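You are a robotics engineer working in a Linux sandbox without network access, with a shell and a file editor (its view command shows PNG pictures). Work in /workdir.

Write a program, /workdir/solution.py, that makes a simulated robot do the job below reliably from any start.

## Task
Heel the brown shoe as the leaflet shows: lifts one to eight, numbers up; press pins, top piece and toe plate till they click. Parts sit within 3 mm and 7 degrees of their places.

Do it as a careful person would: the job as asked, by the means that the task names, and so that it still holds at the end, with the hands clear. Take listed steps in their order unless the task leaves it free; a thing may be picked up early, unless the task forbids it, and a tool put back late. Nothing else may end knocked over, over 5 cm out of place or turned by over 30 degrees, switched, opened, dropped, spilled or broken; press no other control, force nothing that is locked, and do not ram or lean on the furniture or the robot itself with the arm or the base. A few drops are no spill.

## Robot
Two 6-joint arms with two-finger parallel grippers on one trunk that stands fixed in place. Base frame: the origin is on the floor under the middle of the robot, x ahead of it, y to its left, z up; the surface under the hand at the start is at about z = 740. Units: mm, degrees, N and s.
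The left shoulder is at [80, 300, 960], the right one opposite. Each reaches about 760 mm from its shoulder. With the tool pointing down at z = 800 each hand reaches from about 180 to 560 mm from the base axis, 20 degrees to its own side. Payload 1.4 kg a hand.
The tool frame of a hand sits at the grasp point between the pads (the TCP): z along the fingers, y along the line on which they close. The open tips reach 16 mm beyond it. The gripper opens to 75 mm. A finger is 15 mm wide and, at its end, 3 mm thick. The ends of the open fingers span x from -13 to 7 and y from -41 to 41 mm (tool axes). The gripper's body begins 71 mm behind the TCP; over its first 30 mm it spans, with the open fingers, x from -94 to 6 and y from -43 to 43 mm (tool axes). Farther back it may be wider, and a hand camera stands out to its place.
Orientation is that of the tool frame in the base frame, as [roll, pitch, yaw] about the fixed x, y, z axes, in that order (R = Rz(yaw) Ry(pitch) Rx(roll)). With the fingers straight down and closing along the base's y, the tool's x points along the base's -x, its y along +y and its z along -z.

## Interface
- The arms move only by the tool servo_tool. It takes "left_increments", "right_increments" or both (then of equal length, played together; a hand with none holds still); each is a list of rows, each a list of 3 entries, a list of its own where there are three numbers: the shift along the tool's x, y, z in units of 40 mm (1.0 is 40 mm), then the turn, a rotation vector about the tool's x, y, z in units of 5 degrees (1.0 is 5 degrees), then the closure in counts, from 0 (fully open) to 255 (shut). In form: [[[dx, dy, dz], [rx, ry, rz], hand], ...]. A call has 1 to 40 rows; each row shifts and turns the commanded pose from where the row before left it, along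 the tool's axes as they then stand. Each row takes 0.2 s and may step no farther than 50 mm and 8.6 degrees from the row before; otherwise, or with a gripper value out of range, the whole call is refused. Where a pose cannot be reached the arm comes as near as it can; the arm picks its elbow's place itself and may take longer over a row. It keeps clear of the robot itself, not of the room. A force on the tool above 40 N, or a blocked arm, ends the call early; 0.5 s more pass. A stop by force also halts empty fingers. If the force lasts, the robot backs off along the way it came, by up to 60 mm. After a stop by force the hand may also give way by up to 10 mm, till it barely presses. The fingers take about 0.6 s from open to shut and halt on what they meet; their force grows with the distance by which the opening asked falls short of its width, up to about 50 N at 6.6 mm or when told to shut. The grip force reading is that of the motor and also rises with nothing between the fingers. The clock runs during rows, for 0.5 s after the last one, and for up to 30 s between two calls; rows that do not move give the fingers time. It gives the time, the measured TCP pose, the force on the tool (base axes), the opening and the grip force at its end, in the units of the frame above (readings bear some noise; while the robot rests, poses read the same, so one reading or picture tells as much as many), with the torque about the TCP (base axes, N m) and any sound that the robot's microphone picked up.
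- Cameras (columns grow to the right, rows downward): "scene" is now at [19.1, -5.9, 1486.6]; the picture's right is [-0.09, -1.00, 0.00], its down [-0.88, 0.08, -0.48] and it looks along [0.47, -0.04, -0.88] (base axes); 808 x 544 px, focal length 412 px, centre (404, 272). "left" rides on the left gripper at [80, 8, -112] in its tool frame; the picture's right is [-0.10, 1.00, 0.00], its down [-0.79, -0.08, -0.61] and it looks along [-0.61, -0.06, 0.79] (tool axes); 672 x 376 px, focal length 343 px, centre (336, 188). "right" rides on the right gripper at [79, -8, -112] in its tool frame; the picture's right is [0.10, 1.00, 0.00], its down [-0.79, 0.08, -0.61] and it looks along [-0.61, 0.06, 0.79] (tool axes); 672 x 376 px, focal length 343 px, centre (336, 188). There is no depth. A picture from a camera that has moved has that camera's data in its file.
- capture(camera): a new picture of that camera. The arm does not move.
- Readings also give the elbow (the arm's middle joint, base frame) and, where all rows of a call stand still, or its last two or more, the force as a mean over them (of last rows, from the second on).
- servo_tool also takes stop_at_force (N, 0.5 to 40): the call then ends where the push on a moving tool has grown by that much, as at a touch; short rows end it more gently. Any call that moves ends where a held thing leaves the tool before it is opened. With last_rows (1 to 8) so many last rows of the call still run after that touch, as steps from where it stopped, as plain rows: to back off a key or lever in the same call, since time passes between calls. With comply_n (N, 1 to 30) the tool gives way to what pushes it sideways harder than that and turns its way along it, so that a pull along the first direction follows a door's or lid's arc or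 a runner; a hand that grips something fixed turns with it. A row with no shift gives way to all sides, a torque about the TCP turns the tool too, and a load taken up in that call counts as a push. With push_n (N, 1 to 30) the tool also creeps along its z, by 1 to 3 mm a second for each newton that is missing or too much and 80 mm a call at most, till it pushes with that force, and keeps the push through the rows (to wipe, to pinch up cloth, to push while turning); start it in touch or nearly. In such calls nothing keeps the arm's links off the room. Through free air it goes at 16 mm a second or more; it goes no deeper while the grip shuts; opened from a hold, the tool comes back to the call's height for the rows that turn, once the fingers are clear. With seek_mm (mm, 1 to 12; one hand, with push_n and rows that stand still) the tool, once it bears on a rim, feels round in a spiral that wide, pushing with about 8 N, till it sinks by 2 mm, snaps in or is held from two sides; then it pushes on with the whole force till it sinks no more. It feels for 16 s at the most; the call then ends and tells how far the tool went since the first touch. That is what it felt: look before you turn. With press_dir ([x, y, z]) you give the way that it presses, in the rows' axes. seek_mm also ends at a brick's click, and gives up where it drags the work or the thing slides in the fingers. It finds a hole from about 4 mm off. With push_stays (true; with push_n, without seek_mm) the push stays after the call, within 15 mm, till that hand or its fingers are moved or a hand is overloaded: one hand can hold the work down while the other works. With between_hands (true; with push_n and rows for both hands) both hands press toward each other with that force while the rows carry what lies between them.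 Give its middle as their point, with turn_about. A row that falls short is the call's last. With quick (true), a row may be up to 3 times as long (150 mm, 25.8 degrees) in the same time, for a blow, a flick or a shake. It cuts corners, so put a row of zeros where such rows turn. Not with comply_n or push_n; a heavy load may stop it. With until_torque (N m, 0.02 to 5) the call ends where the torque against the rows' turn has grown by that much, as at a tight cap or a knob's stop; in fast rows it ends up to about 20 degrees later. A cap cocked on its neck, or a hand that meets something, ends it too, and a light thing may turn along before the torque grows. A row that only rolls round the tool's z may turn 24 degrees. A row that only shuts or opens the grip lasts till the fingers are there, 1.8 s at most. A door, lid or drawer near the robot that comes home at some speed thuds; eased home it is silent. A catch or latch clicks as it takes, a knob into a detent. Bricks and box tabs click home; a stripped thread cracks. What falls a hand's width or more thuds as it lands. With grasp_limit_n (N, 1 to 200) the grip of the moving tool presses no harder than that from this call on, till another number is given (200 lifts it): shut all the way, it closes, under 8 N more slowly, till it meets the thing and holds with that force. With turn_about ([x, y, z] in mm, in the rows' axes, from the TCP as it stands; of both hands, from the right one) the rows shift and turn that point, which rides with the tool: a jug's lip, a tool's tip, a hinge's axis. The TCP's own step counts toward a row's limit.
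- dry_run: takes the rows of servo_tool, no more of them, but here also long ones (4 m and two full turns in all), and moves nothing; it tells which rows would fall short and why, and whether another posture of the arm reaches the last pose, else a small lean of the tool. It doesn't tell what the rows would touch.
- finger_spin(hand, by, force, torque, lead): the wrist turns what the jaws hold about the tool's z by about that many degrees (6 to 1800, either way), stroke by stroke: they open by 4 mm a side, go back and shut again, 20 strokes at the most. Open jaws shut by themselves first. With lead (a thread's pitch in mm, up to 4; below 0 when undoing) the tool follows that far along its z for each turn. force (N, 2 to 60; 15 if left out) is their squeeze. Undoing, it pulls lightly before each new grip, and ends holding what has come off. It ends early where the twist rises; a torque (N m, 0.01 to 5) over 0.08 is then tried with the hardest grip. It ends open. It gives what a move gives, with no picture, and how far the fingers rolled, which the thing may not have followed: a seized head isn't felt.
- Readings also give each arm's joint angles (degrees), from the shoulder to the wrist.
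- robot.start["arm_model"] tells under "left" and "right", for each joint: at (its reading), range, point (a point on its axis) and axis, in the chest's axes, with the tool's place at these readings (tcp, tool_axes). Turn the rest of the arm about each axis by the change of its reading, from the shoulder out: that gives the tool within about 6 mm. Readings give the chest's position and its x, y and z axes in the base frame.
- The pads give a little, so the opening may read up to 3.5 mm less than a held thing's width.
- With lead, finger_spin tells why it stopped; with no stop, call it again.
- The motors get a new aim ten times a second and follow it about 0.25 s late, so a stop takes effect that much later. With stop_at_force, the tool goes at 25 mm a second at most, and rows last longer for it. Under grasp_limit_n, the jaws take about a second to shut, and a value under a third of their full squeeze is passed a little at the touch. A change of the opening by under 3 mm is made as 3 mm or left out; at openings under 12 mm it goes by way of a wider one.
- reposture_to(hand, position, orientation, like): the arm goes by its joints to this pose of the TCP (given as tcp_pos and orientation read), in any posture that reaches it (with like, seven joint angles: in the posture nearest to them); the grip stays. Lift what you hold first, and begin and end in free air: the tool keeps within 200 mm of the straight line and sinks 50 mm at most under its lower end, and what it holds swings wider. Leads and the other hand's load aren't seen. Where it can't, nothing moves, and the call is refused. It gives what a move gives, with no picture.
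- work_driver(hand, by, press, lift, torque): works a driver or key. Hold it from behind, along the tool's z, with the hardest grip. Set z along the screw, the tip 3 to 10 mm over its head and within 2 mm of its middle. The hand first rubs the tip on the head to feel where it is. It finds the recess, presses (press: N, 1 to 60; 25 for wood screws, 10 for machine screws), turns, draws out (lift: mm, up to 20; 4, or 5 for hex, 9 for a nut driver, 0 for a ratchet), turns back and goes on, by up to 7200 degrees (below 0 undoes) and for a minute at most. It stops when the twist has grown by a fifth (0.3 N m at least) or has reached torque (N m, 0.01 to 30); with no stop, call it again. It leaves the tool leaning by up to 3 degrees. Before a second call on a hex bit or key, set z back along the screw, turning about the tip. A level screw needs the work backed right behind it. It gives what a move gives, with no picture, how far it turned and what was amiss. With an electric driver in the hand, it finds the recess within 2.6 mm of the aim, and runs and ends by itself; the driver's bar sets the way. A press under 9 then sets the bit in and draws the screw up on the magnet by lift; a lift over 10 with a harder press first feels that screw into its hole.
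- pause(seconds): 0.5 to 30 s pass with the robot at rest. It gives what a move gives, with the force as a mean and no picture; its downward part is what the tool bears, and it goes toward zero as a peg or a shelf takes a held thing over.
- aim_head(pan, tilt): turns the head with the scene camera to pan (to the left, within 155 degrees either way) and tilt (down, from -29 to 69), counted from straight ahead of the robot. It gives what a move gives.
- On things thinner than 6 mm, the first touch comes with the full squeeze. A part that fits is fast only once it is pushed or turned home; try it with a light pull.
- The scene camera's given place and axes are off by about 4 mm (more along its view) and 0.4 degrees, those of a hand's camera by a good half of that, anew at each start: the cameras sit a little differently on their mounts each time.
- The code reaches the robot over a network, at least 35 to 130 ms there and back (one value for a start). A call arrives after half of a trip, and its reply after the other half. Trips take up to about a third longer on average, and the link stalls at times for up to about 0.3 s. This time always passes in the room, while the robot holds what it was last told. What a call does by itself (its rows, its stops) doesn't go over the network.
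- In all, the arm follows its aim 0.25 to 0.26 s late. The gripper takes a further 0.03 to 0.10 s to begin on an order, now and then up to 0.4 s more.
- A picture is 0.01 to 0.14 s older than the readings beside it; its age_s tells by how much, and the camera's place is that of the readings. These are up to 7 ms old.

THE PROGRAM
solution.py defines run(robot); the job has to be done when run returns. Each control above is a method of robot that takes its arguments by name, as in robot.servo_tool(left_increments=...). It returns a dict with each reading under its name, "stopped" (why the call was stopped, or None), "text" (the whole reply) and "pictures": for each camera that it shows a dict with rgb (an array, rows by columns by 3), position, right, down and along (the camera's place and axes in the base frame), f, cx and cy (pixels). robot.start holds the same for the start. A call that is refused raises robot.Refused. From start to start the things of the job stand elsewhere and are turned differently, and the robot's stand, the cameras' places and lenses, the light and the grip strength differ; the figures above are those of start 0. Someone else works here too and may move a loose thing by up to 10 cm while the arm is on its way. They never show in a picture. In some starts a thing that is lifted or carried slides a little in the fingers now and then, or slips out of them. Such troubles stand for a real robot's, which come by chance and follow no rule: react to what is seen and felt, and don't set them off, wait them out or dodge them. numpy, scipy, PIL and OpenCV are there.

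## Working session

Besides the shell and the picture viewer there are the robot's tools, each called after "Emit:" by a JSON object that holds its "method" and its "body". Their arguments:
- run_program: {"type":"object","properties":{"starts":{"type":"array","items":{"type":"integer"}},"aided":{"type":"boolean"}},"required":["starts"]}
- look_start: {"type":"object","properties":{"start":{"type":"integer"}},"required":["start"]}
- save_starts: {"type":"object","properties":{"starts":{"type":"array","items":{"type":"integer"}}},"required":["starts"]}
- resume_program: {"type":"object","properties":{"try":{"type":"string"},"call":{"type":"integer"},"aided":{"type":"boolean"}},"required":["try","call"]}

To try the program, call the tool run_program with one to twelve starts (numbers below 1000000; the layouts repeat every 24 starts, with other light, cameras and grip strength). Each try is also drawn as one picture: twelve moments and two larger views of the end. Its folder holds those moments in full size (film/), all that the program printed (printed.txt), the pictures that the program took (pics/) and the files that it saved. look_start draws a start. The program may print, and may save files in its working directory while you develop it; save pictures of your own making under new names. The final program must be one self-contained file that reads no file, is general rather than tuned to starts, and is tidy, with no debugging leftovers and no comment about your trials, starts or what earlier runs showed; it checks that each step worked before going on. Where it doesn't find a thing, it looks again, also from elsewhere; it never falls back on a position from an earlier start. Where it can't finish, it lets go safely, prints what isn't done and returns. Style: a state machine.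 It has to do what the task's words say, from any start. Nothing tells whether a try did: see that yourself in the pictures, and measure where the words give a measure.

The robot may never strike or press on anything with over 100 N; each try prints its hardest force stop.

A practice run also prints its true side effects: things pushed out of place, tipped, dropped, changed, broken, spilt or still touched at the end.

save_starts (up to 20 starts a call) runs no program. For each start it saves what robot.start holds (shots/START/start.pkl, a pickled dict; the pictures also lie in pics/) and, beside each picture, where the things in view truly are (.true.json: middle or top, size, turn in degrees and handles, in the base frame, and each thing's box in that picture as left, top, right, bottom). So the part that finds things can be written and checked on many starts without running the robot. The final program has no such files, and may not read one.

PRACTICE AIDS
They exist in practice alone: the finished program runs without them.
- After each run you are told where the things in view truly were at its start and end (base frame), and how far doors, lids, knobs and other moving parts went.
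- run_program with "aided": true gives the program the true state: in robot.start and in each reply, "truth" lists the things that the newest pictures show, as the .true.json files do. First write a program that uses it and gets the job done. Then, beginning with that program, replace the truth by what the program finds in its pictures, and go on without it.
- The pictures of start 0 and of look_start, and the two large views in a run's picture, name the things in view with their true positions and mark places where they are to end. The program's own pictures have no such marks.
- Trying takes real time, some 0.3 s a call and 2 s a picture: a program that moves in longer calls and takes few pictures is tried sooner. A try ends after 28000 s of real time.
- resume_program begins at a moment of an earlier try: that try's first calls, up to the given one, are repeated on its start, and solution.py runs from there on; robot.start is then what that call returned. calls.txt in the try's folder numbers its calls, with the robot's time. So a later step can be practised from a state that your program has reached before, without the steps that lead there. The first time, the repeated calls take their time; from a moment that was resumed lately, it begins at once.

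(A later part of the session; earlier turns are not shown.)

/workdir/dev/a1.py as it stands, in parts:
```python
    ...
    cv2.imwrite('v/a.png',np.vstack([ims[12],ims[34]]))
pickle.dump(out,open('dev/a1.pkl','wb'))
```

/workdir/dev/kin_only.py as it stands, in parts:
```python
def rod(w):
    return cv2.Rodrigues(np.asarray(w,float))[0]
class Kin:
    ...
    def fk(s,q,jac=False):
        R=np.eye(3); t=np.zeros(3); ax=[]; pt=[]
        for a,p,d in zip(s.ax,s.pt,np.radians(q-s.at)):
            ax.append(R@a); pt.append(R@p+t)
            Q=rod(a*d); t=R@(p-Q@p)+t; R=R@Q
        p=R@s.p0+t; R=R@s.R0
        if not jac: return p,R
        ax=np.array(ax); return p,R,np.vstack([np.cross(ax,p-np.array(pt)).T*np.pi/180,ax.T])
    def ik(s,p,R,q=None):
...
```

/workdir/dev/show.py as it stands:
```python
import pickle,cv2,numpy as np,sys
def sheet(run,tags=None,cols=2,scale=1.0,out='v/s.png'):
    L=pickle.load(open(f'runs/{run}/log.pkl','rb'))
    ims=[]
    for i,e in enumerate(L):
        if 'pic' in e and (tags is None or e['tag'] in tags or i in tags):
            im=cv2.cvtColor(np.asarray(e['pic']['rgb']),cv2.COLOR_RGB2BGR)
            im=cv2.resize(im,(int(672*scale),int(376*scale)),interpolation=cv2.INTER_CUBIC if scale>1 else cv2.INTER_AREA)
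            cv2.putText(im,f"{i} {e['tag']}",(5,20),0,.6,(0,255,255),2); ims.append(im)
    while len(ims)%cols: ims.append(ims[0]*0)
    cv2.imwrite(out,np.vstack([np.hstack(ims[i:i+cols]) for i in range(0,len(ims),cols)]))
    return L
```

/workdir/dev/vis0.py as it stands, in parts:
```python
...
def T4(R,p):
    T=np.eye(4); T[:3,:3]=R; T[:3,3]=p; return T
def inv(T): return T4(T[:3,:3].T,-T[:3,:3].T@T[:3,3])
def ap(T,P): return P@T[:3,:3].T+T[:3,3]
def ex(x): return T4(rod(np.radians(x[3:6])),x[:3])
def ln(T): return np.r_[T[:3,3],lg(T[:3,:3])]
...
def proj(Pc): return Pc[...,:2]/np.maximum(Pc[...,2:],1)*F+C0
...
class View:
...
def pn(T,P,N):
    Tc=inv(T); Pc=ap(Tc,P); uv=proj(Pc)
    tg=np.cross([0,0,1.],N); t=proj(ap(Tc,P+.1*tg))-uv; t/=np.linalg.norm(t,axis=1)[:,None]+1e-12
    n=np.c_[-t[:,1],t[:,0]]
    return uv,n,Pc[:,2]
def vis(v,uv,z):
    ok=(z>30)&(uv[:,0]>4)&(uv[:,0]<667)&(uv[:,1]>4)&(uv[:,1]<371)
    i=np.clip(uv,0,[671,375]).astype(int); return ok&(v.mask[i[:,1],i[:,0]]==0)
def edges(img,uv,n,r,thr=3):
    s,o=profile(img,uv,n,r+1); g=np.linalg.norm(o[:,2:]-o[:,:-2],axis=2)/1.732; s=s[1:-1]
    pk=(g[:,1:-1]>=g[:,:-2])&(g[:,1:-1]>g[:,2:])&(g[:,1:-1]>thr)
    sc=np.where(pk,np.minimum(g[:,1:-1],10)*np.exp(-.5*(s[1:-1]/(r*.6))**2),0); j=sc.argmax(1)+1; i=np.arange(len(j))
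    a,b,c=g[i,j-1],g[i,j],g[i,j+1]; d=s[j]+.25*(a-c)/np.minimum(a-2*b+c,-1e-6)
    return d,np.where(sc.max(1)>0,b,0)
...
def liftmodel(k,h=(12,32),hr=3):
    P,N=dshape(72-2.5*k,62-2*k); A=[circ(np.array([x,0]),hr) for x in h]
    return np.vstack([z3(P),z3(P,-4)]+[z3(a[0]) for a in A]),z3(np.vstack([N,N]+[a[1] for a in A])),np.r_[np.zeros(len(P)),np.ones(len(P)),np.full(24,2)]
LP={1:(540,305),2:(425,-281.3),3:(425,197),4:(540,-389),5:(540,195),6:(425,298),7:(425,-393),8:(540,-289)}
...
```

View /workdir/v/a.png

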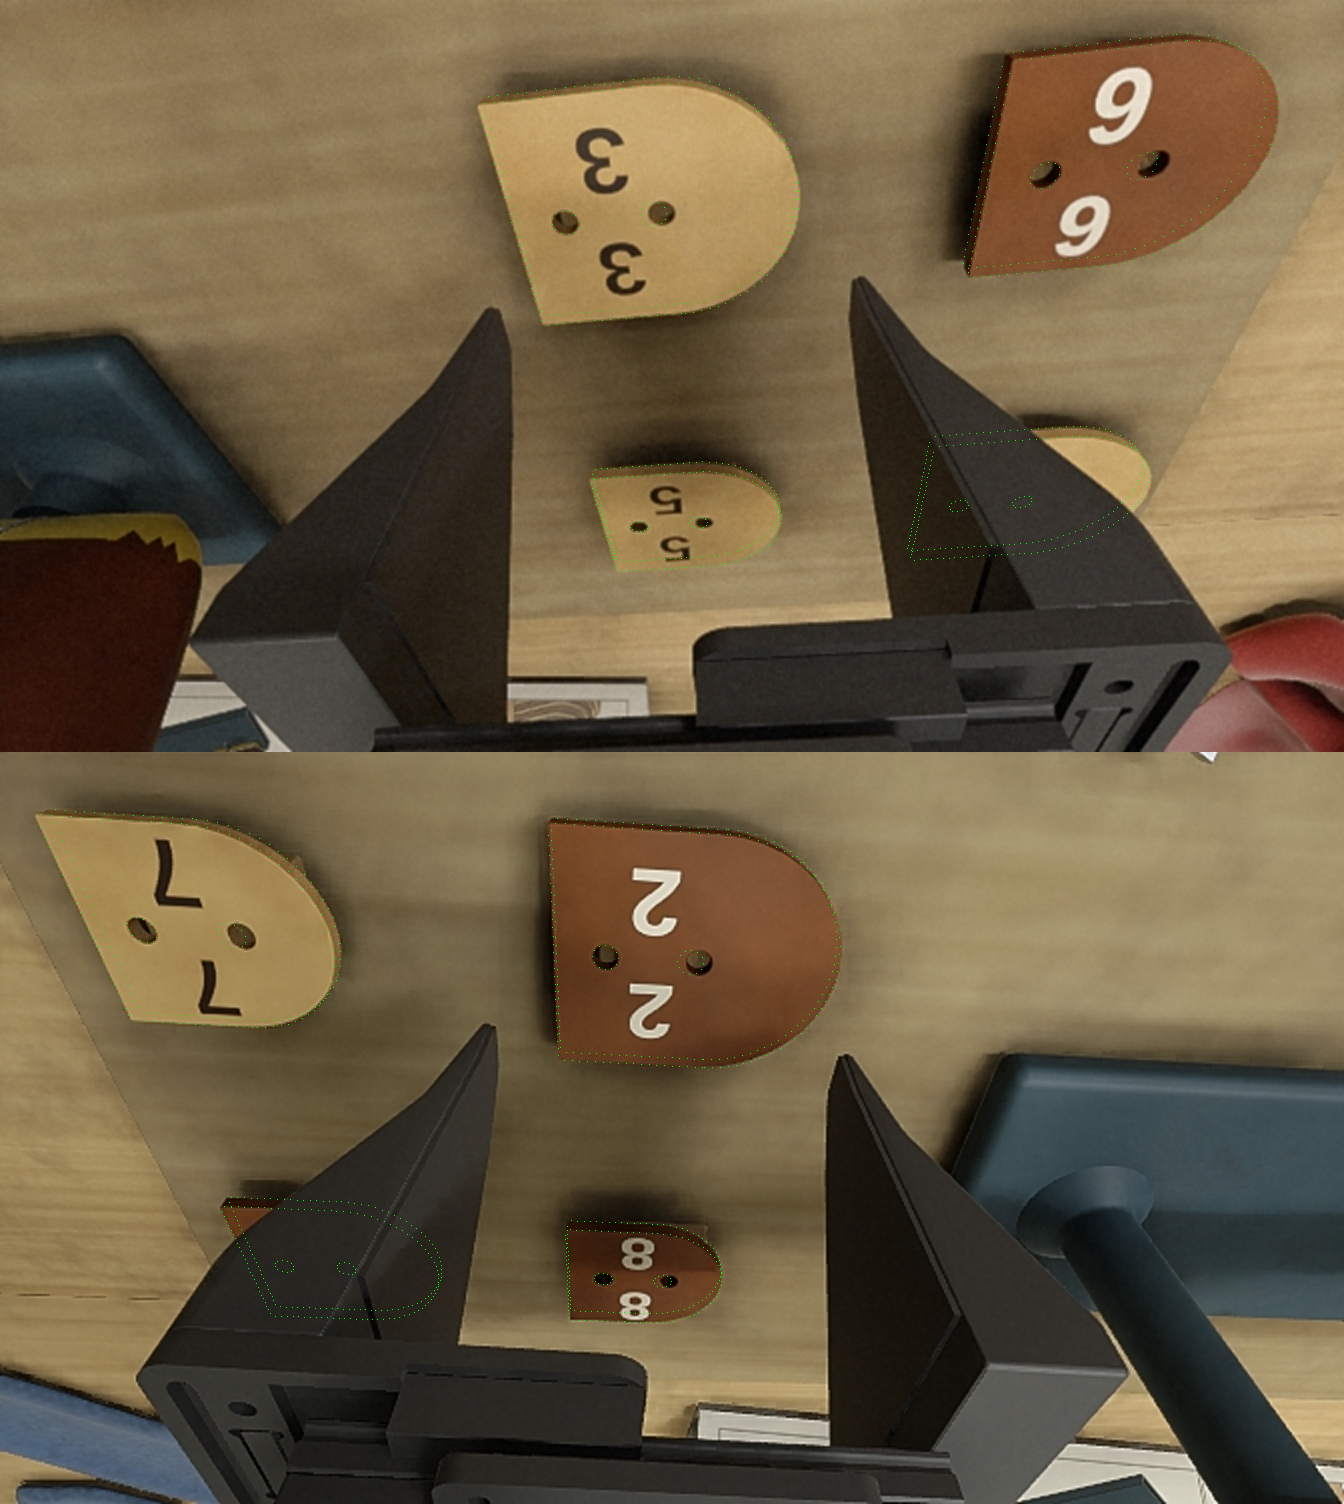

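```bash
cd /workdir; cat > dev/ba.py <<'EOF'
import numpy as np
def solve(par,blocks,iters=6,c=.5,fixed=(),verbose=False):
    """par: dict name->array ; blocks: (fun,names,robust)"""
    names=[n for n in par if n not in fixed]; off={};k=0
    for n in names: par[n]=np.array(par[n],float); off[n]=k; k+=len(par[n])
    for it in range(iters):
        H=np.eye(k)*1e-6; g=np.zeros(k); tot=0
        for f,ns,rob in blocks:
            a=[par[n] for n in ns]; r=f(*a); J=[];ix=[]
            for i,n in enumerate(ns):
                if n in off:
                    for j in range(len(a[i])):
                        b=list(a); b[i]=a[i].copy(); b[i][j]+=1e-4; J.append((f(*b)-r)/1e-4); ix.append(off[n]+j)
            if not ix: continue
            J=np.array(J); w=1/(1+(r/c)**2) if rob else np.ones(len(r))
            H[np.ix_(ix,ix)]+=(J*w)@J.T; g[ix]+=(J*w)@r; tot+=(c*c*np.log1p((r/c)**2)).sum() if rob else r@r
        d=-np.linalg.solve(H,g)
        for n in names: par[n]=par[n]+d[off[n]:off[n]+len(par[n])]
        if verbose: print('it',it,tot)
    return tot
EOF
cat > dev/a2.py <<'EOF'
from vis0 import *
import vis0
from ba import solve
out=pickle.load(open('dev/a1.pkl','rb'))
par={'h':[12,33,3,4]}
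for k in range(1,9): par['s',k]=[72-2.5*k,62-2*k]
base={k:liftmodel(k,(12,33)) for k in range(1,9)}
def model(k,pose,s,h):
    P,N,K=base[k]; P=P.copy(); L0,W0=72-2.5*k,62-2*k; o=K<2
    rnd=o&(N[:,0]>1e-6); P[rnd,0]+=(s[0]-s[1]/2)-(L0-W0/2); nb=o&(N[:,0]>-.5); P[nb]+=N[nb]*(s[1]-W0)/2
    P[-24:-12,0]+=h[0]-12; P[-12:,0]+=h[1]-33; P[-24:]-=N[-24:]*(h[2]-3); P[K==1,2]=-h[3]
    T=T4(rod([0,0,np.radians(90+pose[2])]),[pose[0],pose[1],762]); return ap(T,P),N@T[:3,:3].T,K
def pr(Pc,I):
    u=Pc[:,:2]/Pc[:,2:]; return u*(1+I[3]/100*(u*u).sum(1))[:,None]*(F+I[0])+C0+I[1:3]
for run,V in out.items():
    for k in range(1,9): par['p',run,k]=[LP[k][0],LP[k][1]-(72-2.5*k)/2,0]
    for s in('left','right'): par['I',run,s]=[0,0,0,0,0]
    for i,v in enumerate(V): par['c',run,i]=np.zeros(6)
par={k:np.array(v,float) for k,v in par.items()}
for r in (4,3,2,2):
    B=[]
    for run,V in out.items():
        for i,v in enumerate(V):
            v.T=v.T@ex(par['c',run,i]); par['c',run,i]=np.zeros(6); img=v.img
            if v.frac<.75: continue
            for k in [1,3,5,6] if v.side=='left' else [2,4,7,8]:
                P,N,K=model(k,par['p',run,k],par['s',k],par['h']); uv,n,z=pn(v.T,P,N); uv=pr(ap(inv(v.T),P),par['I',run,v.side]); ok=vis(v,uv,z)
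                w=v.T[:3,3]-P; fac=(w*N).sum(1)/np.linalg.norm(w,axis=1); ok&=(K!=1)|(fac>.4); ok&=(K!=0)|(fac<0)|(fac>.4)
                idx=np.where(ok)[0]
                if len(idx)<10: continue
                d,g=edges(img,uv[ok],n[ok],r); idx=idx[g>0]; n=n[idx]; m=uv[idx]+d[g>0,None]*n
                B.append((lambda c,I,p,s,h,v=v,k=k,idx=idx,m=m,n=n:((pr(ap(inv(v.T@ex(c)),model(k,p,s,h)[0][idx]),I)-m)*n).sum(1)+I[4]*(k%2),[('c',run,i),('I',run,v.side),('p',run,k),('s',k),'h'],True))
        for k in range(1,9): B.append((lambda p,s,k=k:np.array([p[0]-LP[k][0],(p[1]+s[0]/2-LP[k][1])*.2,p[2]*.1])*10,[('p',run,k),('s',k)],False))
    print(solve(par,B,3,.3),np.median(np.abs(np.concatenate([f(*[par[n] for n in ns]) for f,ns,rb in B if rb]))))
for k,v in par.items():
    if k[0]!='c': print(k,v)
pickle.dump(out,open('dev/a2.pkl','wb'))
for run,V in out.items():
  st=pickle.load(open('shots/%s/start.pkl'%run.split('start')[1],'rb'))
  for s in('left','right'):
    K=Kin(st,s); W=[v for v in V if v.side==s and v.frac>.75]
    for v in W: v.qq=K.ik(v.tool[:3,3],v.tool[:3,:3],v.q)[0]
    def res(x):
        o=[]
        for v in W:
            p,R=K.fk(v.qq+x[:6]); X=inv(v.tool)@v.T0@ex(x[6:12]); o.append(ln(inv(T4(R,p))@v.T@inv(X))*[1,1,1,2,2,2])
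        return np.r_[np.ravel(o),x[:6]*.1,x[6:9]*.2,x[9:12]*2]
    o=least_squares(res,np.zeros(12),loss='soft_l1'); print(run,s,o.x); print(o.fun[:-12].reshape(-1,6).std(0))
    if s=='left' and '14' in run: print(o.fun[:-12].reshape(-1,6))
EOF
time python3 dev/a2.py
```

```text
1121.4298003602578 0.15846813501991228
1002.6063323673744 0.14863107703173659
968.6386453621615 0.14653725814362695
958.2417175785412 0.14590190513518578
h [11.93 33.88  2.98  3.92]
('s', 1) [69.48 59.9 ]
('s', 2) [66.64 57.72]
('s', 3) [63.68 55.46]
('s', 4) [61.53 53.9 ]
('s', 5) [58.84 51.77]
('s', 6) [56.35 49.74]
('s', 7) [53.42 47.4 ]
('s', 8) [51.35 46.12]
('p', '004_start0', 1) [540.   270.15   0.07]
('p', '004_start0', 2) [ 425.01 -314.98    0.21]
('p', '004_start0', 3) [425.01 165.47   0.08]
('p', '004_start0', 4) [ 540.02 -419.58   -0.07]
('p', '004_start0', 5) [540.   165.3   -0.13]
('p', '004_start0', 6) [424.99 269.91   0.27]
('p', '004_start0', 7) [ 424.97 -419.52    0.21]
('p', '004_start0', 8) [ 540.   -314.7     0.05]
('I', '004_start0', 'left') [-2.73 -0.86 -0.54 -0.38  0.11]
('I', '004_start0', 'right') [-5.26 -1.24 -5.04 -0.13  0.3 ]
('p', '004_start14', 1) [540.01 270.2    0.04]
('p', '004_start14', 2) [ 425.   -315.02    0.19]
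('p', '004_start14', 3) [424.99 165.41   0.13]
('p', '004_start14', 4) [ 539.98 -419.61   -0.11]
('p', '004_start14', 5) [540.02 165.33  -0.15]
('p', '004_start14', 6) [424.98 269.88   0.34]
('p', '004_start14', 7) [ 425.01 -419.47    0.12]
('p', '004_start14', 8) [ 540.01 -314.68    0.02]
('I', '004_start14', 'left') [-4.81 -1.08 -2.53 -0.26  0.22]
('I', '004_start14', 'right') [-5.48 -0.46 -4.26 -0.19  0.13]
004_start0 left [-0.46  0.05 -0.03  0.19  0.09  1.11 -1.44  0.49  1.17  0.76 -0.02  0.02]
[1.23 1.09 1.01 0.68 0.49 0.36]
004_start0 right [-0.03  2.48 -2.95  2.9  -0.52  2.82 -1.6   4.85  3.14  2.6   0.18  0.14]
[1.82 2.33 3.47 1.43 1.15 0.59]
004_start14 left [-0.28 -2.65  4.92 -5.19 -1.04 -1.21 -2.86 -3.42  2.33 -0.63  0.15  0.17]
[2.09 1.29 0.78 0.68 0.86 0.34]
[[ 1.39  1.16  0.4   0.08 -0.19 -0.22]
 [ 4.35  0.9   1.47  0.48 -0.49  0.2 ]
 [-1.18  1.23 -0.1   0.14 -0.14 -0.21]
 [-3.99  0.93 -0.13 -0.16  0.24 -0.24]
 [ 1.27  2.01  0.58  1.22 -0.55  0.29]
 [-0.45  0.69 -1.27  1.33  1.3   0.09]
 [ 0.98  0.37 -0.06  0.33  0.01 -0.75]
 [ 0.18 -0.01  0.61 -0.31  0.22  0.61]
 [ 0.26 -0.96  0.5  -1.06  0.84 -0.4 ]
 [-2.52 -0.75 -1.2  -2.04  3.14 -0.9 ]
 [-2.12 -1.54  1.98 -0.5  -0.89  0.03]
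 [-1.19  0.58  0.52  0.02  0.26 -0.12]
 [-1.67  0.52  0.55 -0.44  0.44  0.04]
 [ 3.69  1.14 -0.01 -0.29  0.13  0.14]
 [ 4.76  1.43  0.51 -0.05 -0.03 -0.02]
 [-0.3  -2.06 -0.49 -0.1  -0.62  0.3 ]
 [-0.21 -1.93 -0.47 -0.03 -0.48  0.21]
 [-0.19 -1.58 -0.61  0.24 -0.51  0.15]
 [ 0.23 -1.57 -0.63  0.06 -0.53  0.15]
 [ 0.4  -1.81 -0.52  0.04 -0.52  0.2 ]
 [ 0.07 -1.43 -0.6   0.05 -0.35  0.16]]
004_start14 right [-0.07  0.12  0.27 -0.53 -0.21  1.57  1.55  0.76 -0.88  1.04 -0.17 -0.18]
[0.9  1.23 1.66 0.72 0.51 0.39]
real	0m8.573s
user	0m8.483s
sys	0m0.264s
```

```bash
cd /workdir; cat > dev/a3.py <<'EOF'
from vis0 import *
out=pickle.load(open('dev/a2.pkl','rb'))
for name,pri in [('joint+baseT',[.1]*6+[.2]*3+[2]*3+[.02]*3+[100]*3+[100]*3),('joint+base',[.1]*6+[.2]*3+[2]*3+[.02]*3+[.1]*3+[100]*3),('joint+baseT+sag',[.1]*6+[.2]*3+[2]*3+[.02]*3+[100]*3+[.1]*3)]:
 print(name)
 for run,V in out.items():
  st=pickle.load(open('shots/%s/start.pkl'%run.split('start')[1],'rb'))
  for s in('left','right'):
    K=Kin(st,s); W=[v for v in V if v.side==s and v.frac>.75]
    for v in W: v.qq=K.ik(v.tool[:3,3],v.tool[:3,:3],v.q)[0]; v.lev=K.fk(v.qq,True)[2][2,1:4]/7
    def res(x):
        o=[]
        for v in W:
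            q=v.qq+x[:6]; q[1:4]+=x[18:21]*v.lev
            p,R=K.fk(q); X=inv(v.tool)@v.T0@ex(x[6:12]); B=T4(np.eye(3),K.pt[0]); o.append(ln(inv(B@ex(x[12:18])@inv(B)@T4(R,p))@v.T@inv(X))*[1,1,1,2,2,2])
        return np.r_[np.ravel(o),x*pri]
    o=least_squares(res,np.zeros(21),loss='soft_l1'); print(run,s,o.x); print('   ',o.fun[:-21].reshape(-1,6).std(0))
    if s=='left' and '14' in run and 'sag' in name: print(o.fun[:-21].reshape(-1,6))
EOF
time python3 dev/a3.py
```

```text
joint+baseT
004_start0 left [-0.61 -1.02  0.89  0.98  0.02  0.97 -1.57  1.87 -1.99  0.17  0.02  0.05  6.38 -1.58 -8.18  0.   -0.    0.   -0.   -0.   -0.  ]
    [0.85 0.94 0.51 0.53 0.57 0.36]
004_start0 right [ 0.02 -1.98  3.95  2.45 -0.61  2.8  -1.4  -0.03  4.09  0.8  -0.11 -0.02 26.01 -2.92 -3.78  0.   -0.    0.   -0.   -0.   -0.  ]
    [2.22 1.16 1.11 0.6  1.08 0.5 ]
004_start14 left [ -1.13  -1.2    2.31  -4.98  -0.78  -2.03  -2.17  -2.33   3.46   0.26  -0.1   -0.03 -11.44  -6.71   0.9    0.    -0.     0.     0.    -0.    -0.  ]
    [1.21 0.86 0.62 0.38 0.52 0.29]
004_start14 right [-0.24 -1.48  2.64 -0.67 -0.11  1.39  1.51 -0.81 -0.19  0.46 -0.17 -0.16  9.1   0.51 -1.16 -0.   -0.   -0.   -0.   -0.   -0.  ]
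    [1.45 0.88 0.83 0.53 0.59 0.38]
joint+base
004_start0 left [-0.17  1.17  0.69  1.14 -0.25  1.24 -1.02  2.43 -2.14  0.08 -0.03  0.01  7.45  0.45 -9.57  0.14 -2.1   0.17 -0.   -0.   -0.  ]
    [0.75 0.78 0.57 0.59 0.5  0.36]
004_start0 right [-0.17  0.23  3.56  2.8  -0.14  2.48 -0.76  1.07  3.32  0.72 -0.15 -0.07 27.   -0.09 -6.81  0.34 -2.15 -0.18  0.   -0.   -0.  ]
    [2.08 1.12 1.11 0.63 1.03 0.44]
004_start14 left [ -0.39   1.36   1.99  -4.71  -1.09  -1.67  -1.45  -1.47   3.09   0.13  -0.15  -0.07 -10.19  -4.12  -1.33   0.18  -2.45   0.39   0.    -0.    -0.  ]
    [1.06 0.6  0.72 0.47 0.41 0.34]
004_start14 right [-0.08 -0.14  2.39 -0.48 -0.18  1.48  1.4  -0.36 -0.42  0.41 -0.18 -0.17  9.29 -0.22 -2.48 -0.19 -1.23 -0.07  0.   -0.   -0.  ]
    [1.35 0.86 0.9  0.56 0.55 0.38]
joint+baseT+sag
004_start0 left [-0.57 -0.88  0.18  1.03  0.05  1.01 -1.54 -0.23  0.84  0.32  0.    0.04  5.22 -1.26 -4.58  0.   -0.    0.    0.02 -0.85 -1.35]
    [0.69 0.9  0.52 0.55 0.48 0.36]
004_start0 right [-0.06  0.36  0.47  2.69 -0.63  2.73 -1.28 -2.72  6.84  0.96 -0.11 -0.02 21.8  -2.12  1.48  0.   -0.   -0.    1.38 -3.81 -0.38]
    [1.8  1.17 1.07 0.6  1.25 0.5 ]
004_start14 left [ -1.02   0.38   0.41  -4.79  -0.77  -1.92  -2.06  -4.49   5.39   0.29  -0.1   -0.02 -14.23  -5.73   5.03   0.    -0.     0.     0.88  -1.77  -0.27]
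    [0.94 0.94 0.62 0.36 0.56 0.28]
[[ 0.39  1.25 -0.26  0.09  0.13 -0.21]
 [ 1.67  0.42  0.36  0.5  -0.07  0.19]
 [-0.54  0.99  0.03  0.55 -0.2  -0.24]
 [-1.98  0.55  0.24  0.61 -0.23 -0.37]
 [ 0.65  0.14 -0.04  0.03 -0.38  0.31]
 [ 0.4  -0.77 -1.45 -0.8   0.56  0.11]
 [ 0.23  0.53 -0.13  0.22 -0.11 -0.24]
 [-0.13 -0.22  0.01 -0.01  0.67  0.07]
 [ 0.51  0.09 -0.19  0.08  0.55 -0.39]
 [-0.57 -1.05 -1.38 -0.41  1.53 -0.85]
 [-1.56 -0.31 -0.07 -0.87 -0.19 -0.04]
 [ 0.27  3.08 -0.86 -0.27  0.68 -0.09]
 [-0.93 -0.56 -0.79 -0.23  0.8   0.09]
 [ 0.73 -1.25 -0.1   0.2   0.29  0.13]
 [ 2.41  1.15  0.13  0.05  0.25  0.01]
 [-0.5  -0.68  0.69 -0.11 -0.63  0.33]
 [-0.41 -0.53  0.69 -0.05 -0.49  0.23]
 [-0.39 -0.16  0.55  0.21 -0.51  0.18]
 [ 0.03 -0.16  0.54  0.03 -0.54  0.18]
 [ 0.2  -0.41  0.65  0.01 -0.52  0.23]
 [-0.11 -0.    0.58  0.02 -0.35  0.19]]
004_start14 right [-0.3   0.38  0.17 -0.69 -0.14  1.33  1.64 -3.48  2.67  0.59 -0.17 -0.16  5.47  1.23  4.84 -0.   -0.   -0.    1.03 -2.68  0.17]
    [1.06 0.89 0.86 0.56 0.64 0.38]
real	0m13.400s
user	0m13.524s
sys	0m0.068s
```

```bash
cd /workdir; cat > dev/a4.py <<'EOF'
from vis0 import *
out=pickle.load(open('dev/a2.pkl','rb'))
def rect(v,z,x0,y0,w,h,s=2,f=339):
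    X,Y=np.meshgrid(x0+np.arange(w*s)/s,y0+np.arange(h*s)/s); Pc=ap(inv(v.T),np.dstack([X,Y,X*0+z])); uv=(Pc[...,:2]/np.maximum(Pc[...,2:],1)*f+C0).astype(np.float32)
    return cv2.remap(v.rgb,uv[...,0],uv[...,1],cv2.INTER_CUBIC)
V=out['004_start0']
ims=[]
for i in (0,4,8,11,12,13):
    g=rect(V[i],749,340,130,250,250).astype(np.float32).mean(2); g=cv2.GaussianBlur(g,(0,0),1.5)-cv2.GaussianBlur(g,(0,0),8); ims.append(np.clip(128+g*25,0,255))
cv2.imwrite('v/a.png',np.vstack([np.hstack(ims[:3]),np.hstack(ims[3:])]))
EOF
python3 dev/a4.py;  python3 -c "
import sys; sys.path.insert(0,'dev')
from show import *
L=sheet('004_start14',tags=['mid'],cols=6,scale=.45)"
```

```text
[ WARN:0@0.349] global loadsave.cpp:1063 imwrite_ Unsupported depth image for selected encoder is fallbacked to CV_8U.
```

View /workdir/v/a.png

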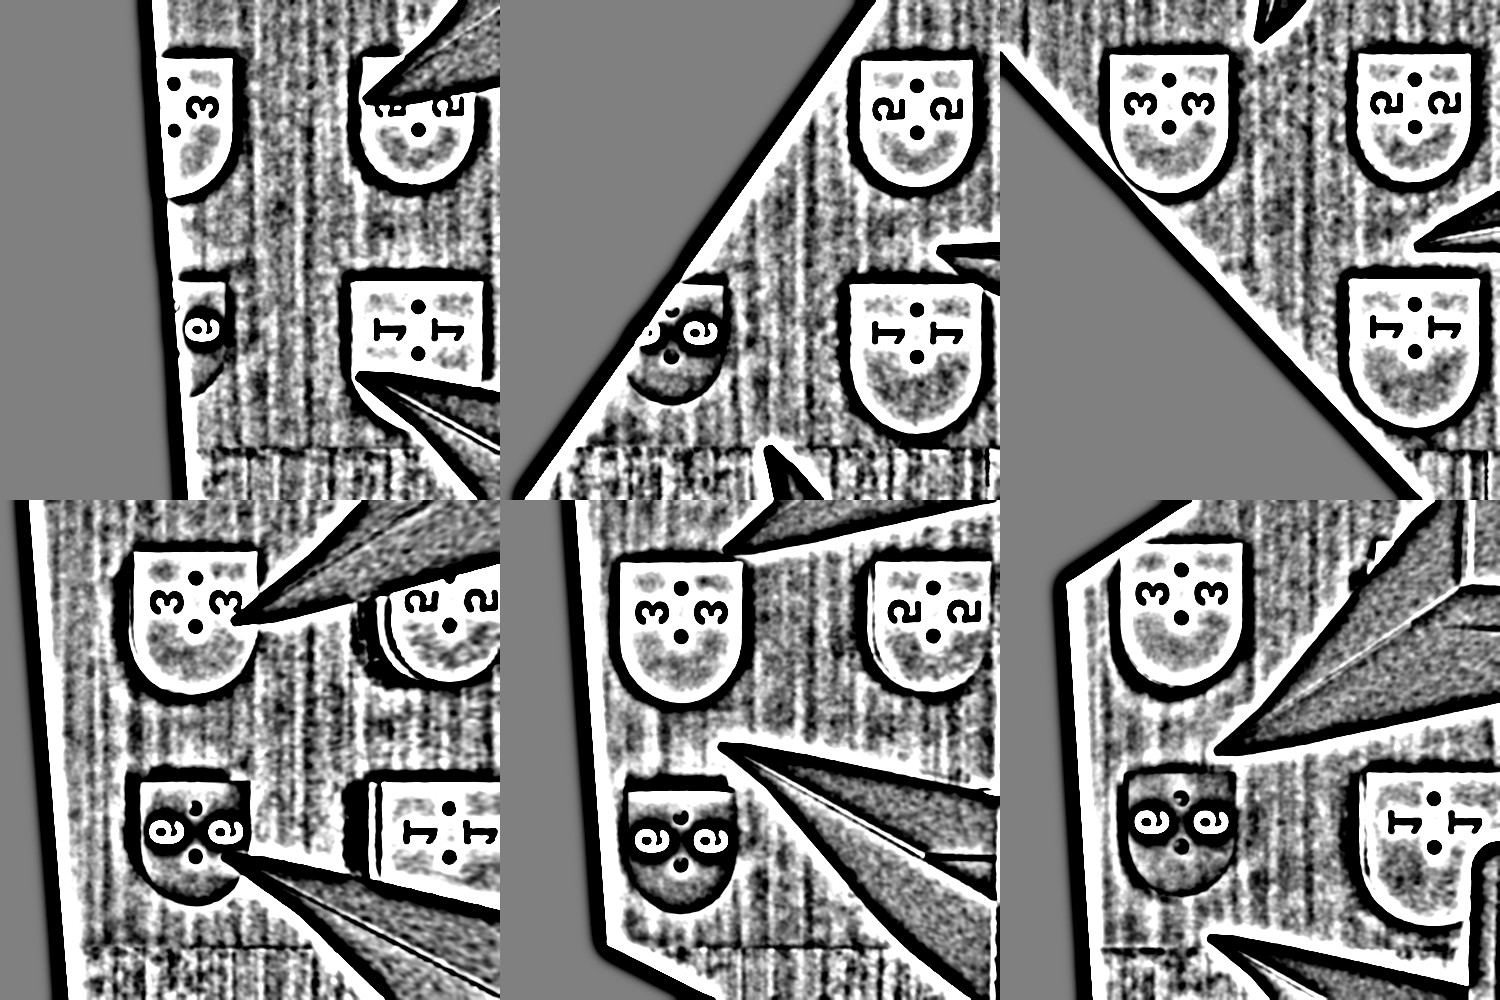

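View /workdir/v/s.png

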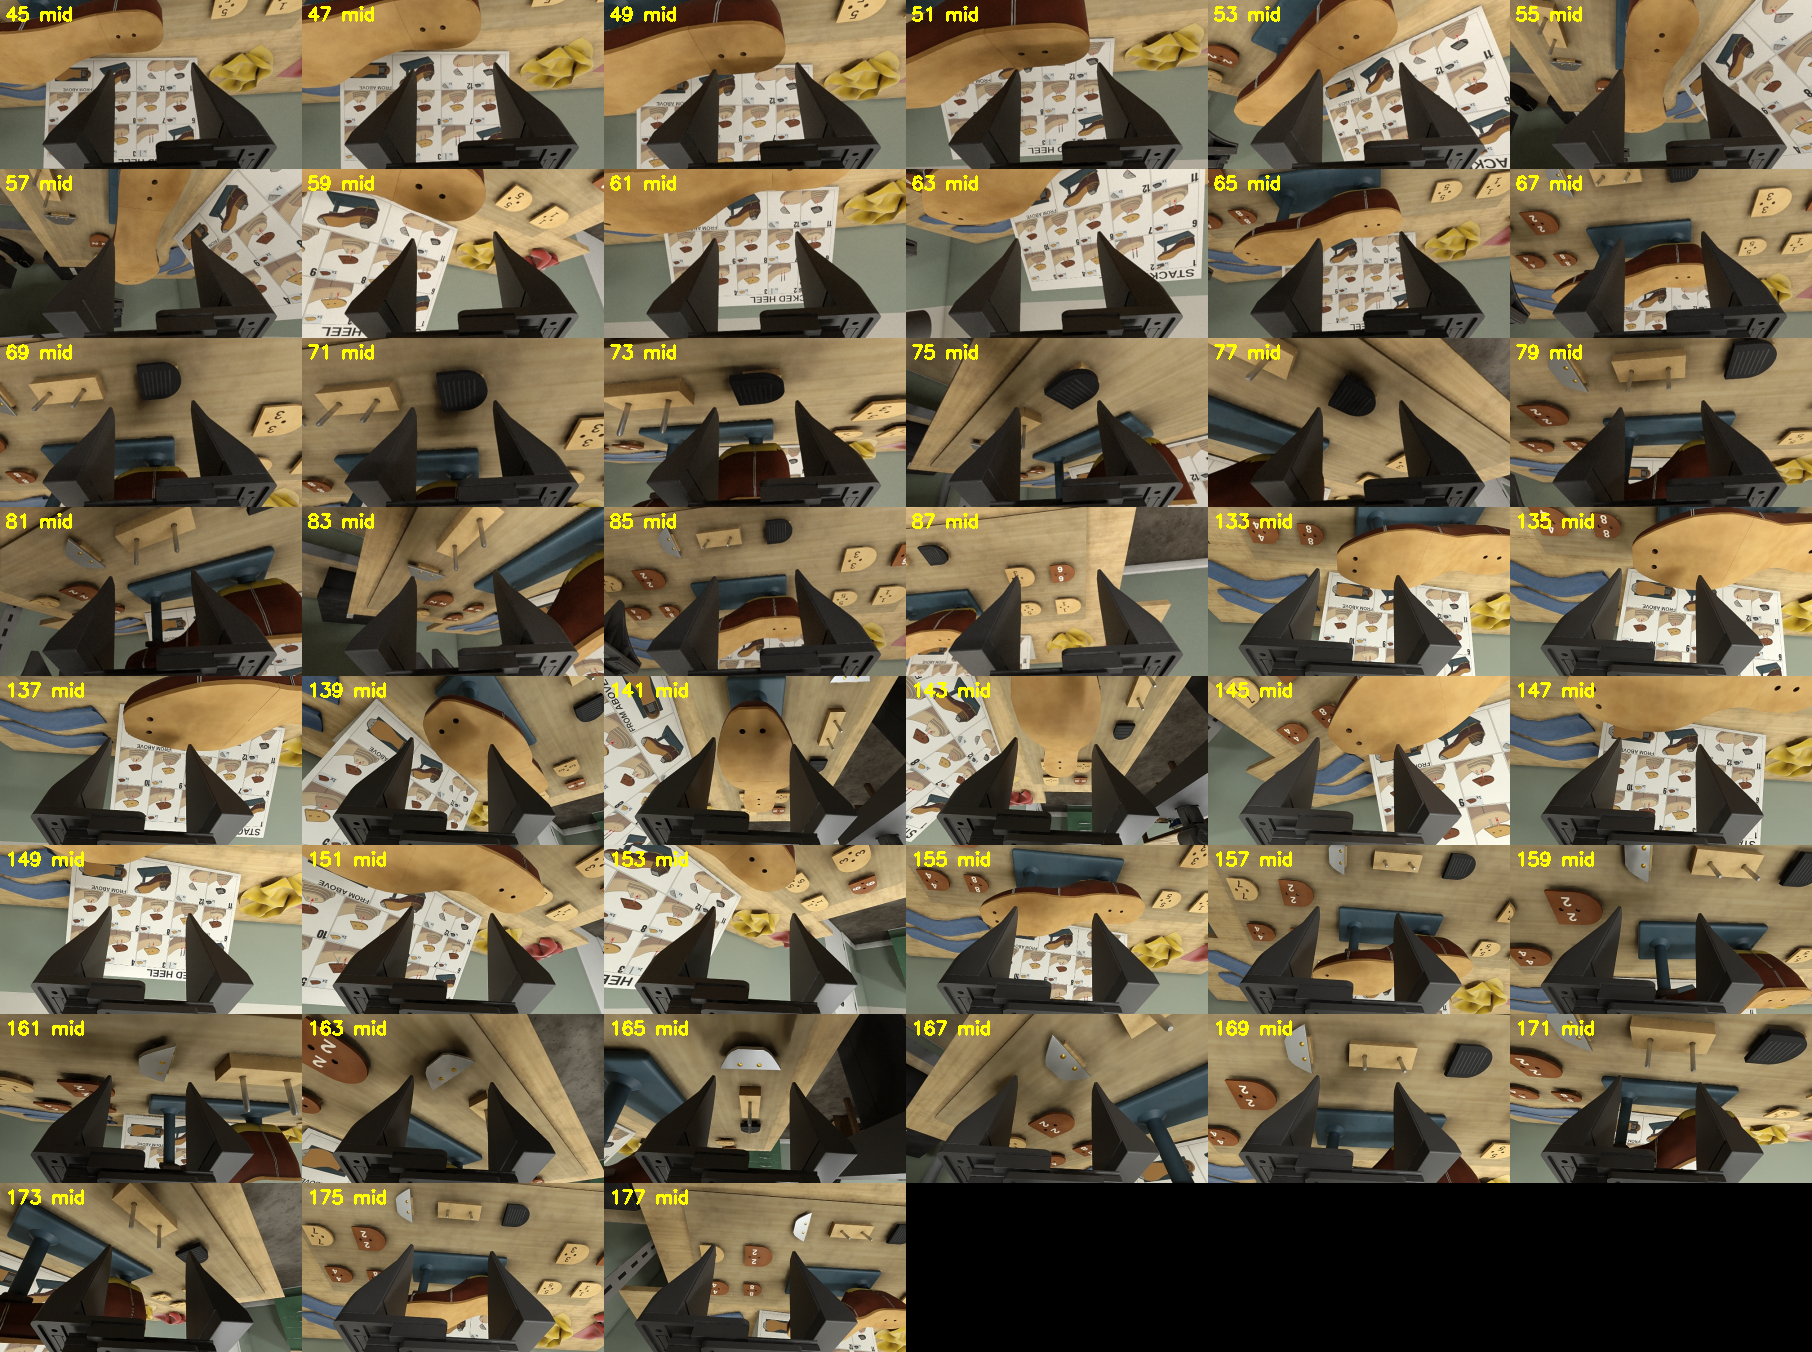

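```bash
cd /workdir; cat > dev/a5.py <<'EOF'
from vis0 import *
old=pickle.load(open('dev/a2.pkl','rb'))
sift=cv2.SIFT_create(contrastThreshold=.02,edgeThreshold=8,enable_precise_upscale=True)
ALL=[];TR=[]
for run in old:
    L=pickle.load(open(f'runs/{run}/log.pkl','rb')); st=pickle.load(open('shots/%s/start.pkl'%run.split('start')[1],'rb'))
    V=old[run]+[View(e) for e in L if 'pic' in e and e['tag']=='mid']
    for s in('left','right'):
        K=Kin(st,s); W=[v for v in V if v.side==s and getattr(v,'frac',0)>.75]
        for v in V:
            if v.side==s: v.qq=K.ik(v.tool[:3,3],v.tool[:3,:3],v.q)[0]; v.run=run
        def pred(v,x):
            p,R=K.fk(v.qq+x[:6]); return T4(R,p+x[6:9])@inv(v.tool)@v.T0
        x=least_squares(lambda x:np.r_[np.ravel([ln(inv(pred(v,x))@v.T)*[1,1,1,3,3,3] for v in W]),x*[1,1,1,.2,.2,.2,.05,.05,.05]],np.zeros(9)).x
        for v in V:
            if v.side==s and v not in W: v.T=pred(v,x)
    for v in V:
        k,d=sift.detectAndCompute(cv2.cvtColor(v.rgb,cv2.COLOR_RGB2GRAY),1-v.mask); o=np.array([a.size<12 for a in k]); v.kp=np.array([a.pt for a in k])[o]; v.de=np.sqrt(d/d.sum(1)[:,None])[o]
    bf=cv2.BFMatcher(); parent={}
    def find(a):
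        while parent.setdefault(a,a)!=a: parent[a]=parent[parent[a]]; a=parent[a]
        return a
    Km=np.array([[341,0,335.5],[0,341,187.5],[0,0,1]])
    for i,a in enumerate(V):
        for j,b in enumerate(V[:i]):
            if min(len(a.kp),len(b.kp))<12: continue
            m=np.array([(p.queryIdx,p.trainIdx) for p,q in bf.knnMatch(a.de,b.de,k=2) if p.distance<.72*q.distance and p.distance<.4])
            if len(m)<12: continue
            ra=np.c_[(a.kp[m[:,0]]-C0)/F,np.ones(len(m))]@a.T[:3,:3].T; rb=np.c_[(b.kp[m[:,1]]-C0)/F,np.ones(len(m))]@b.T[:3,:3].T
            t=b.T[:3,3]-a.T[:3,3]; n=np.cross(ra,rb); dist=abs(n@t)/np.linalg.norm(n,axis=1); m=m[dist<15]
            if len(m)<12: continue
            E,ok=cv2.findEssentialMat(a.kp[m[:,0]],b.kp[m[:,1]],Km,cv2.RANSAC,.999,1.)
            if ok is None or ok.sum()<10: continue
            for p,q in m[ok.ravel()>0]: parent[find((i,p))]=find((j,q))
    G={}
    for k in list(parent): G.setdefault(find(k),[]).append(k)
    for g in G.values():
        if len(g)>=3 and len(set(i for i,_ in g))==len(g): TR.append([(i+len(ALL),V[i].kp[p]) for i,p in g])
    for v in V: del v.de
    ALL+=V; print(len(TR))
pickle.dump((ALL,TR),open('dev/a5.pkl','wb'))
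EOF
cat > dev/sba.py <<'EOF'
import numpy as np, scipy.sparse as sp
from scipy.sparse.linalg import spsolve
from scipy.spatial.transform import Rotation as Rot
def ssolve(par,groups,iters=5,damp=1e-4,verbose=True):
    """par: name->(n,d) ; groups: (fun,[(name,idx)],c) fun gets gathered rows, returns (m,k)"""
    off={};k=0
    for n,a in par.items(): off[n]=k;k+=a.size
    for it in range(iters):
        Js=[];rs=[];info=[]
        for f,refs,c in groups:
            a=[par[n][i] for n,i in refs]; r=f(*a); m=len(r); r=r.reshape(m,-1); w=np.ones(m) if c is None else 1/np.sqrt(1+(r*r).sum(1)/c**2)
            vals=[];cols=[]
            for t,(n,i) in enumerate(refs):
                d=a[t].shape[1]
                for j in range(d):
                    b=list(a); b[t]=a[t].copy(); b[t][:,j]+=1e-4
                    vals.append(((f(*b).reshape(m,-1)-r)/1e-4*w[:,None]).ravel()); cols.append(np.repeat(off[n]+np.asarray(i)*d+j,r.shape[1]))
            Js.append(sp.csr_matrix((np.concatenate(vals),(np.tile(np.arange(r.size),len(vals)),np.concatenate(cols))),shape=(r.size,k))); rs.append((r*w[:,None]).ravel()); info.append(np.median(abs(r)))
        J=sp.vstack(Js); r=np.concatenate(rs); d=-spsolve((J.T@J+damp*sp.eye(k)).tocsc(),J.T@r,permc_spec='MMD_AT_PLUS_A')
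        for n in par: par[n]+=d[off[n]:off[n]+par[n].size].reshape(par[n].shape)
    if verbose: print(np.round(info,3).tolist(),r@r)
def tocam(Ts,c,P):
    """Ts (m,4,4) cam->world, c (m,6) increments"""
    Q=np.einsum('nji,nj->ni',Ts[:,:3,:3],P-Ts[:,:3,3])-c[:,:3]
    return Rot.from_rotvec(np.radians(c[:,3:])).apply(Q,inverse=True)
def pr(Pc,I):
    u=Pc[:,:2]/Pc[:,2:]; return u*(1+I[:,3]/100*(u*u).sum(1))[:,None]*(343.1+I[:,:1])+[335.5,187.5]+I[:,1:3]
EOF
cat > dev/a6.py <<'EOF'
from vis0 import *
from sba import *
V,TR=pickle.load(open('dev/a5.pkl','rb'))
def tri(t):
    A=np.zeros((3,3));b=np.zeros(3);D=[]
    for i,u in t:
        d=V[i].T[:3,:3]@np.r_[(u-C0)/F,1]; d/=np.linalg.norm(d); M=np.eye(3)-np.outer(d,d); A+=M; b+=M@V[i].T[:3,3]; D.append(d)
    D=np.array(D); return np.linalg.solve(A+1e-9*np.eye(3),b),(D@D.T).min()
X=[];obs=[]
for t in TR:
    p,c=tri(t)
    if c<.97 and 730<p[2]<1020 and max(np.linalg.norm(proj(ap(inv(V[i].T),p))-u) for i,u in t)<30:
        obs+=[(i,len(X),*u) for i,u in t]; X.append(p)
obs=np.array(obs); ci=obs[:,0].astype(int); pi=obs[:,1].astype(int); uv=obs[:,2:]; print(len(X),len(obs),np.bincount(ci))
cam=np.array([2*('14' in v.run)+(v.side=='right') for v in V])
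Ts=np.array([v.T for v in V])
par=dict(c=np.zeros((len(V),6)),X=np.array(X),I=np.zeros((4,4)))
for c in (10,3,1,.5,.4):
    ssolve(par,[(lambda c,X,I:pr(tocam(Ts[ci],c,X),I)-uv,[('c',ci),('X',pi),('I',cam[ci])],c),(lambda c:c*[.05,.05,.05,.2,.2,.2],[('c',np.arange(len(V)))],None)],4)
    print(par['I'].round(2).tolist())
pickle.dump((par,obs),open('dev/a6.pkl','wb'))
EOF
time python3 dev/a5.py; time python3 dev/a6.py
```

```text
828
1620
782 4173 [ 17  11  18  18  11   5  16  13  17   4   4   0   8   6  16   6  21  25  14  16  18  21  17   6  10  34  21   9  16  21   7   0   4  12  20  10   2   3  40
  38  27  27  37  38  49  48  35  47  58  22  25  51  70  56  50   8   4   4   0   0   0   0   0   0   6   9  77  72  60  33  38  52  47  77 120  25  70  53
  35  12   0   0   0   3  10   0   0  30  19  20  13  20  45   8  11  11  34  19   3   2   8   6   1  12   6  38  31  29  23  30  33  21  12  12  14  12   8
   9  15   5   2   0   4  10   8   0   0  17  21  15  10  19  21  74  91  68  55  77  43  43  75  85  97  49  30   9  10   0   0   0   6   0   0  26   7  44
  48  47  25  19  42  21  40  89  50  65  53  23  16   0   0   0   5  12   0   0  25   7]
[0.218, 0.093] 5774.977200018841
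[[4.19, -1.74, 0.28, 0.82], [-1.88, 0.44, 0.75, -0.6], [5.37, 0.08, 0.33, 0.39], [-2.04, 1.92, -3.19, 0.15]]
[0.173, 0.061] 1818.7332158058398
[[5.12, -0.61, 0.26, 1.06], [-1.29, 0.39, 1.5, -0.58], [2.01, 0.51, -0.04, 0.03], [-1.52, 0.2, -0.89, -0.02]]
[0.136, 0.055] 653.3638247844881
[[1.91, -0.12, 0.71, 0.17], [-1.19, -0.48, 2.14, -0.42], [1.3, 0.44, -0.37, 0.13], [-1.26, -0.02, -0.82, -0.09]]
[0.113, 0.049] 298.46392028652855
[[0.88, -0.15, 1.44, -0.03], [-1.47, -0.35, 0.88, -0.4], [0.67, 0.49, -0.42, 0.14], [-1.36, -0.43, -0.86, -0.14]]
[0.103, 0.045] 220.8827516430153
[[0.95, -0.14, 1.74, -0.02], [-1.27, -0.21, 0.51, -0.35], [0.43, 0.53, -0.46, 0.13], [-1.29, -0.48, -0.89, -0.16]]
real	0m13.650s
user	0m18.072s
sys	0m1.812s

real	0m4.451s
user	0m4.438s
sys	0m0.216s
```

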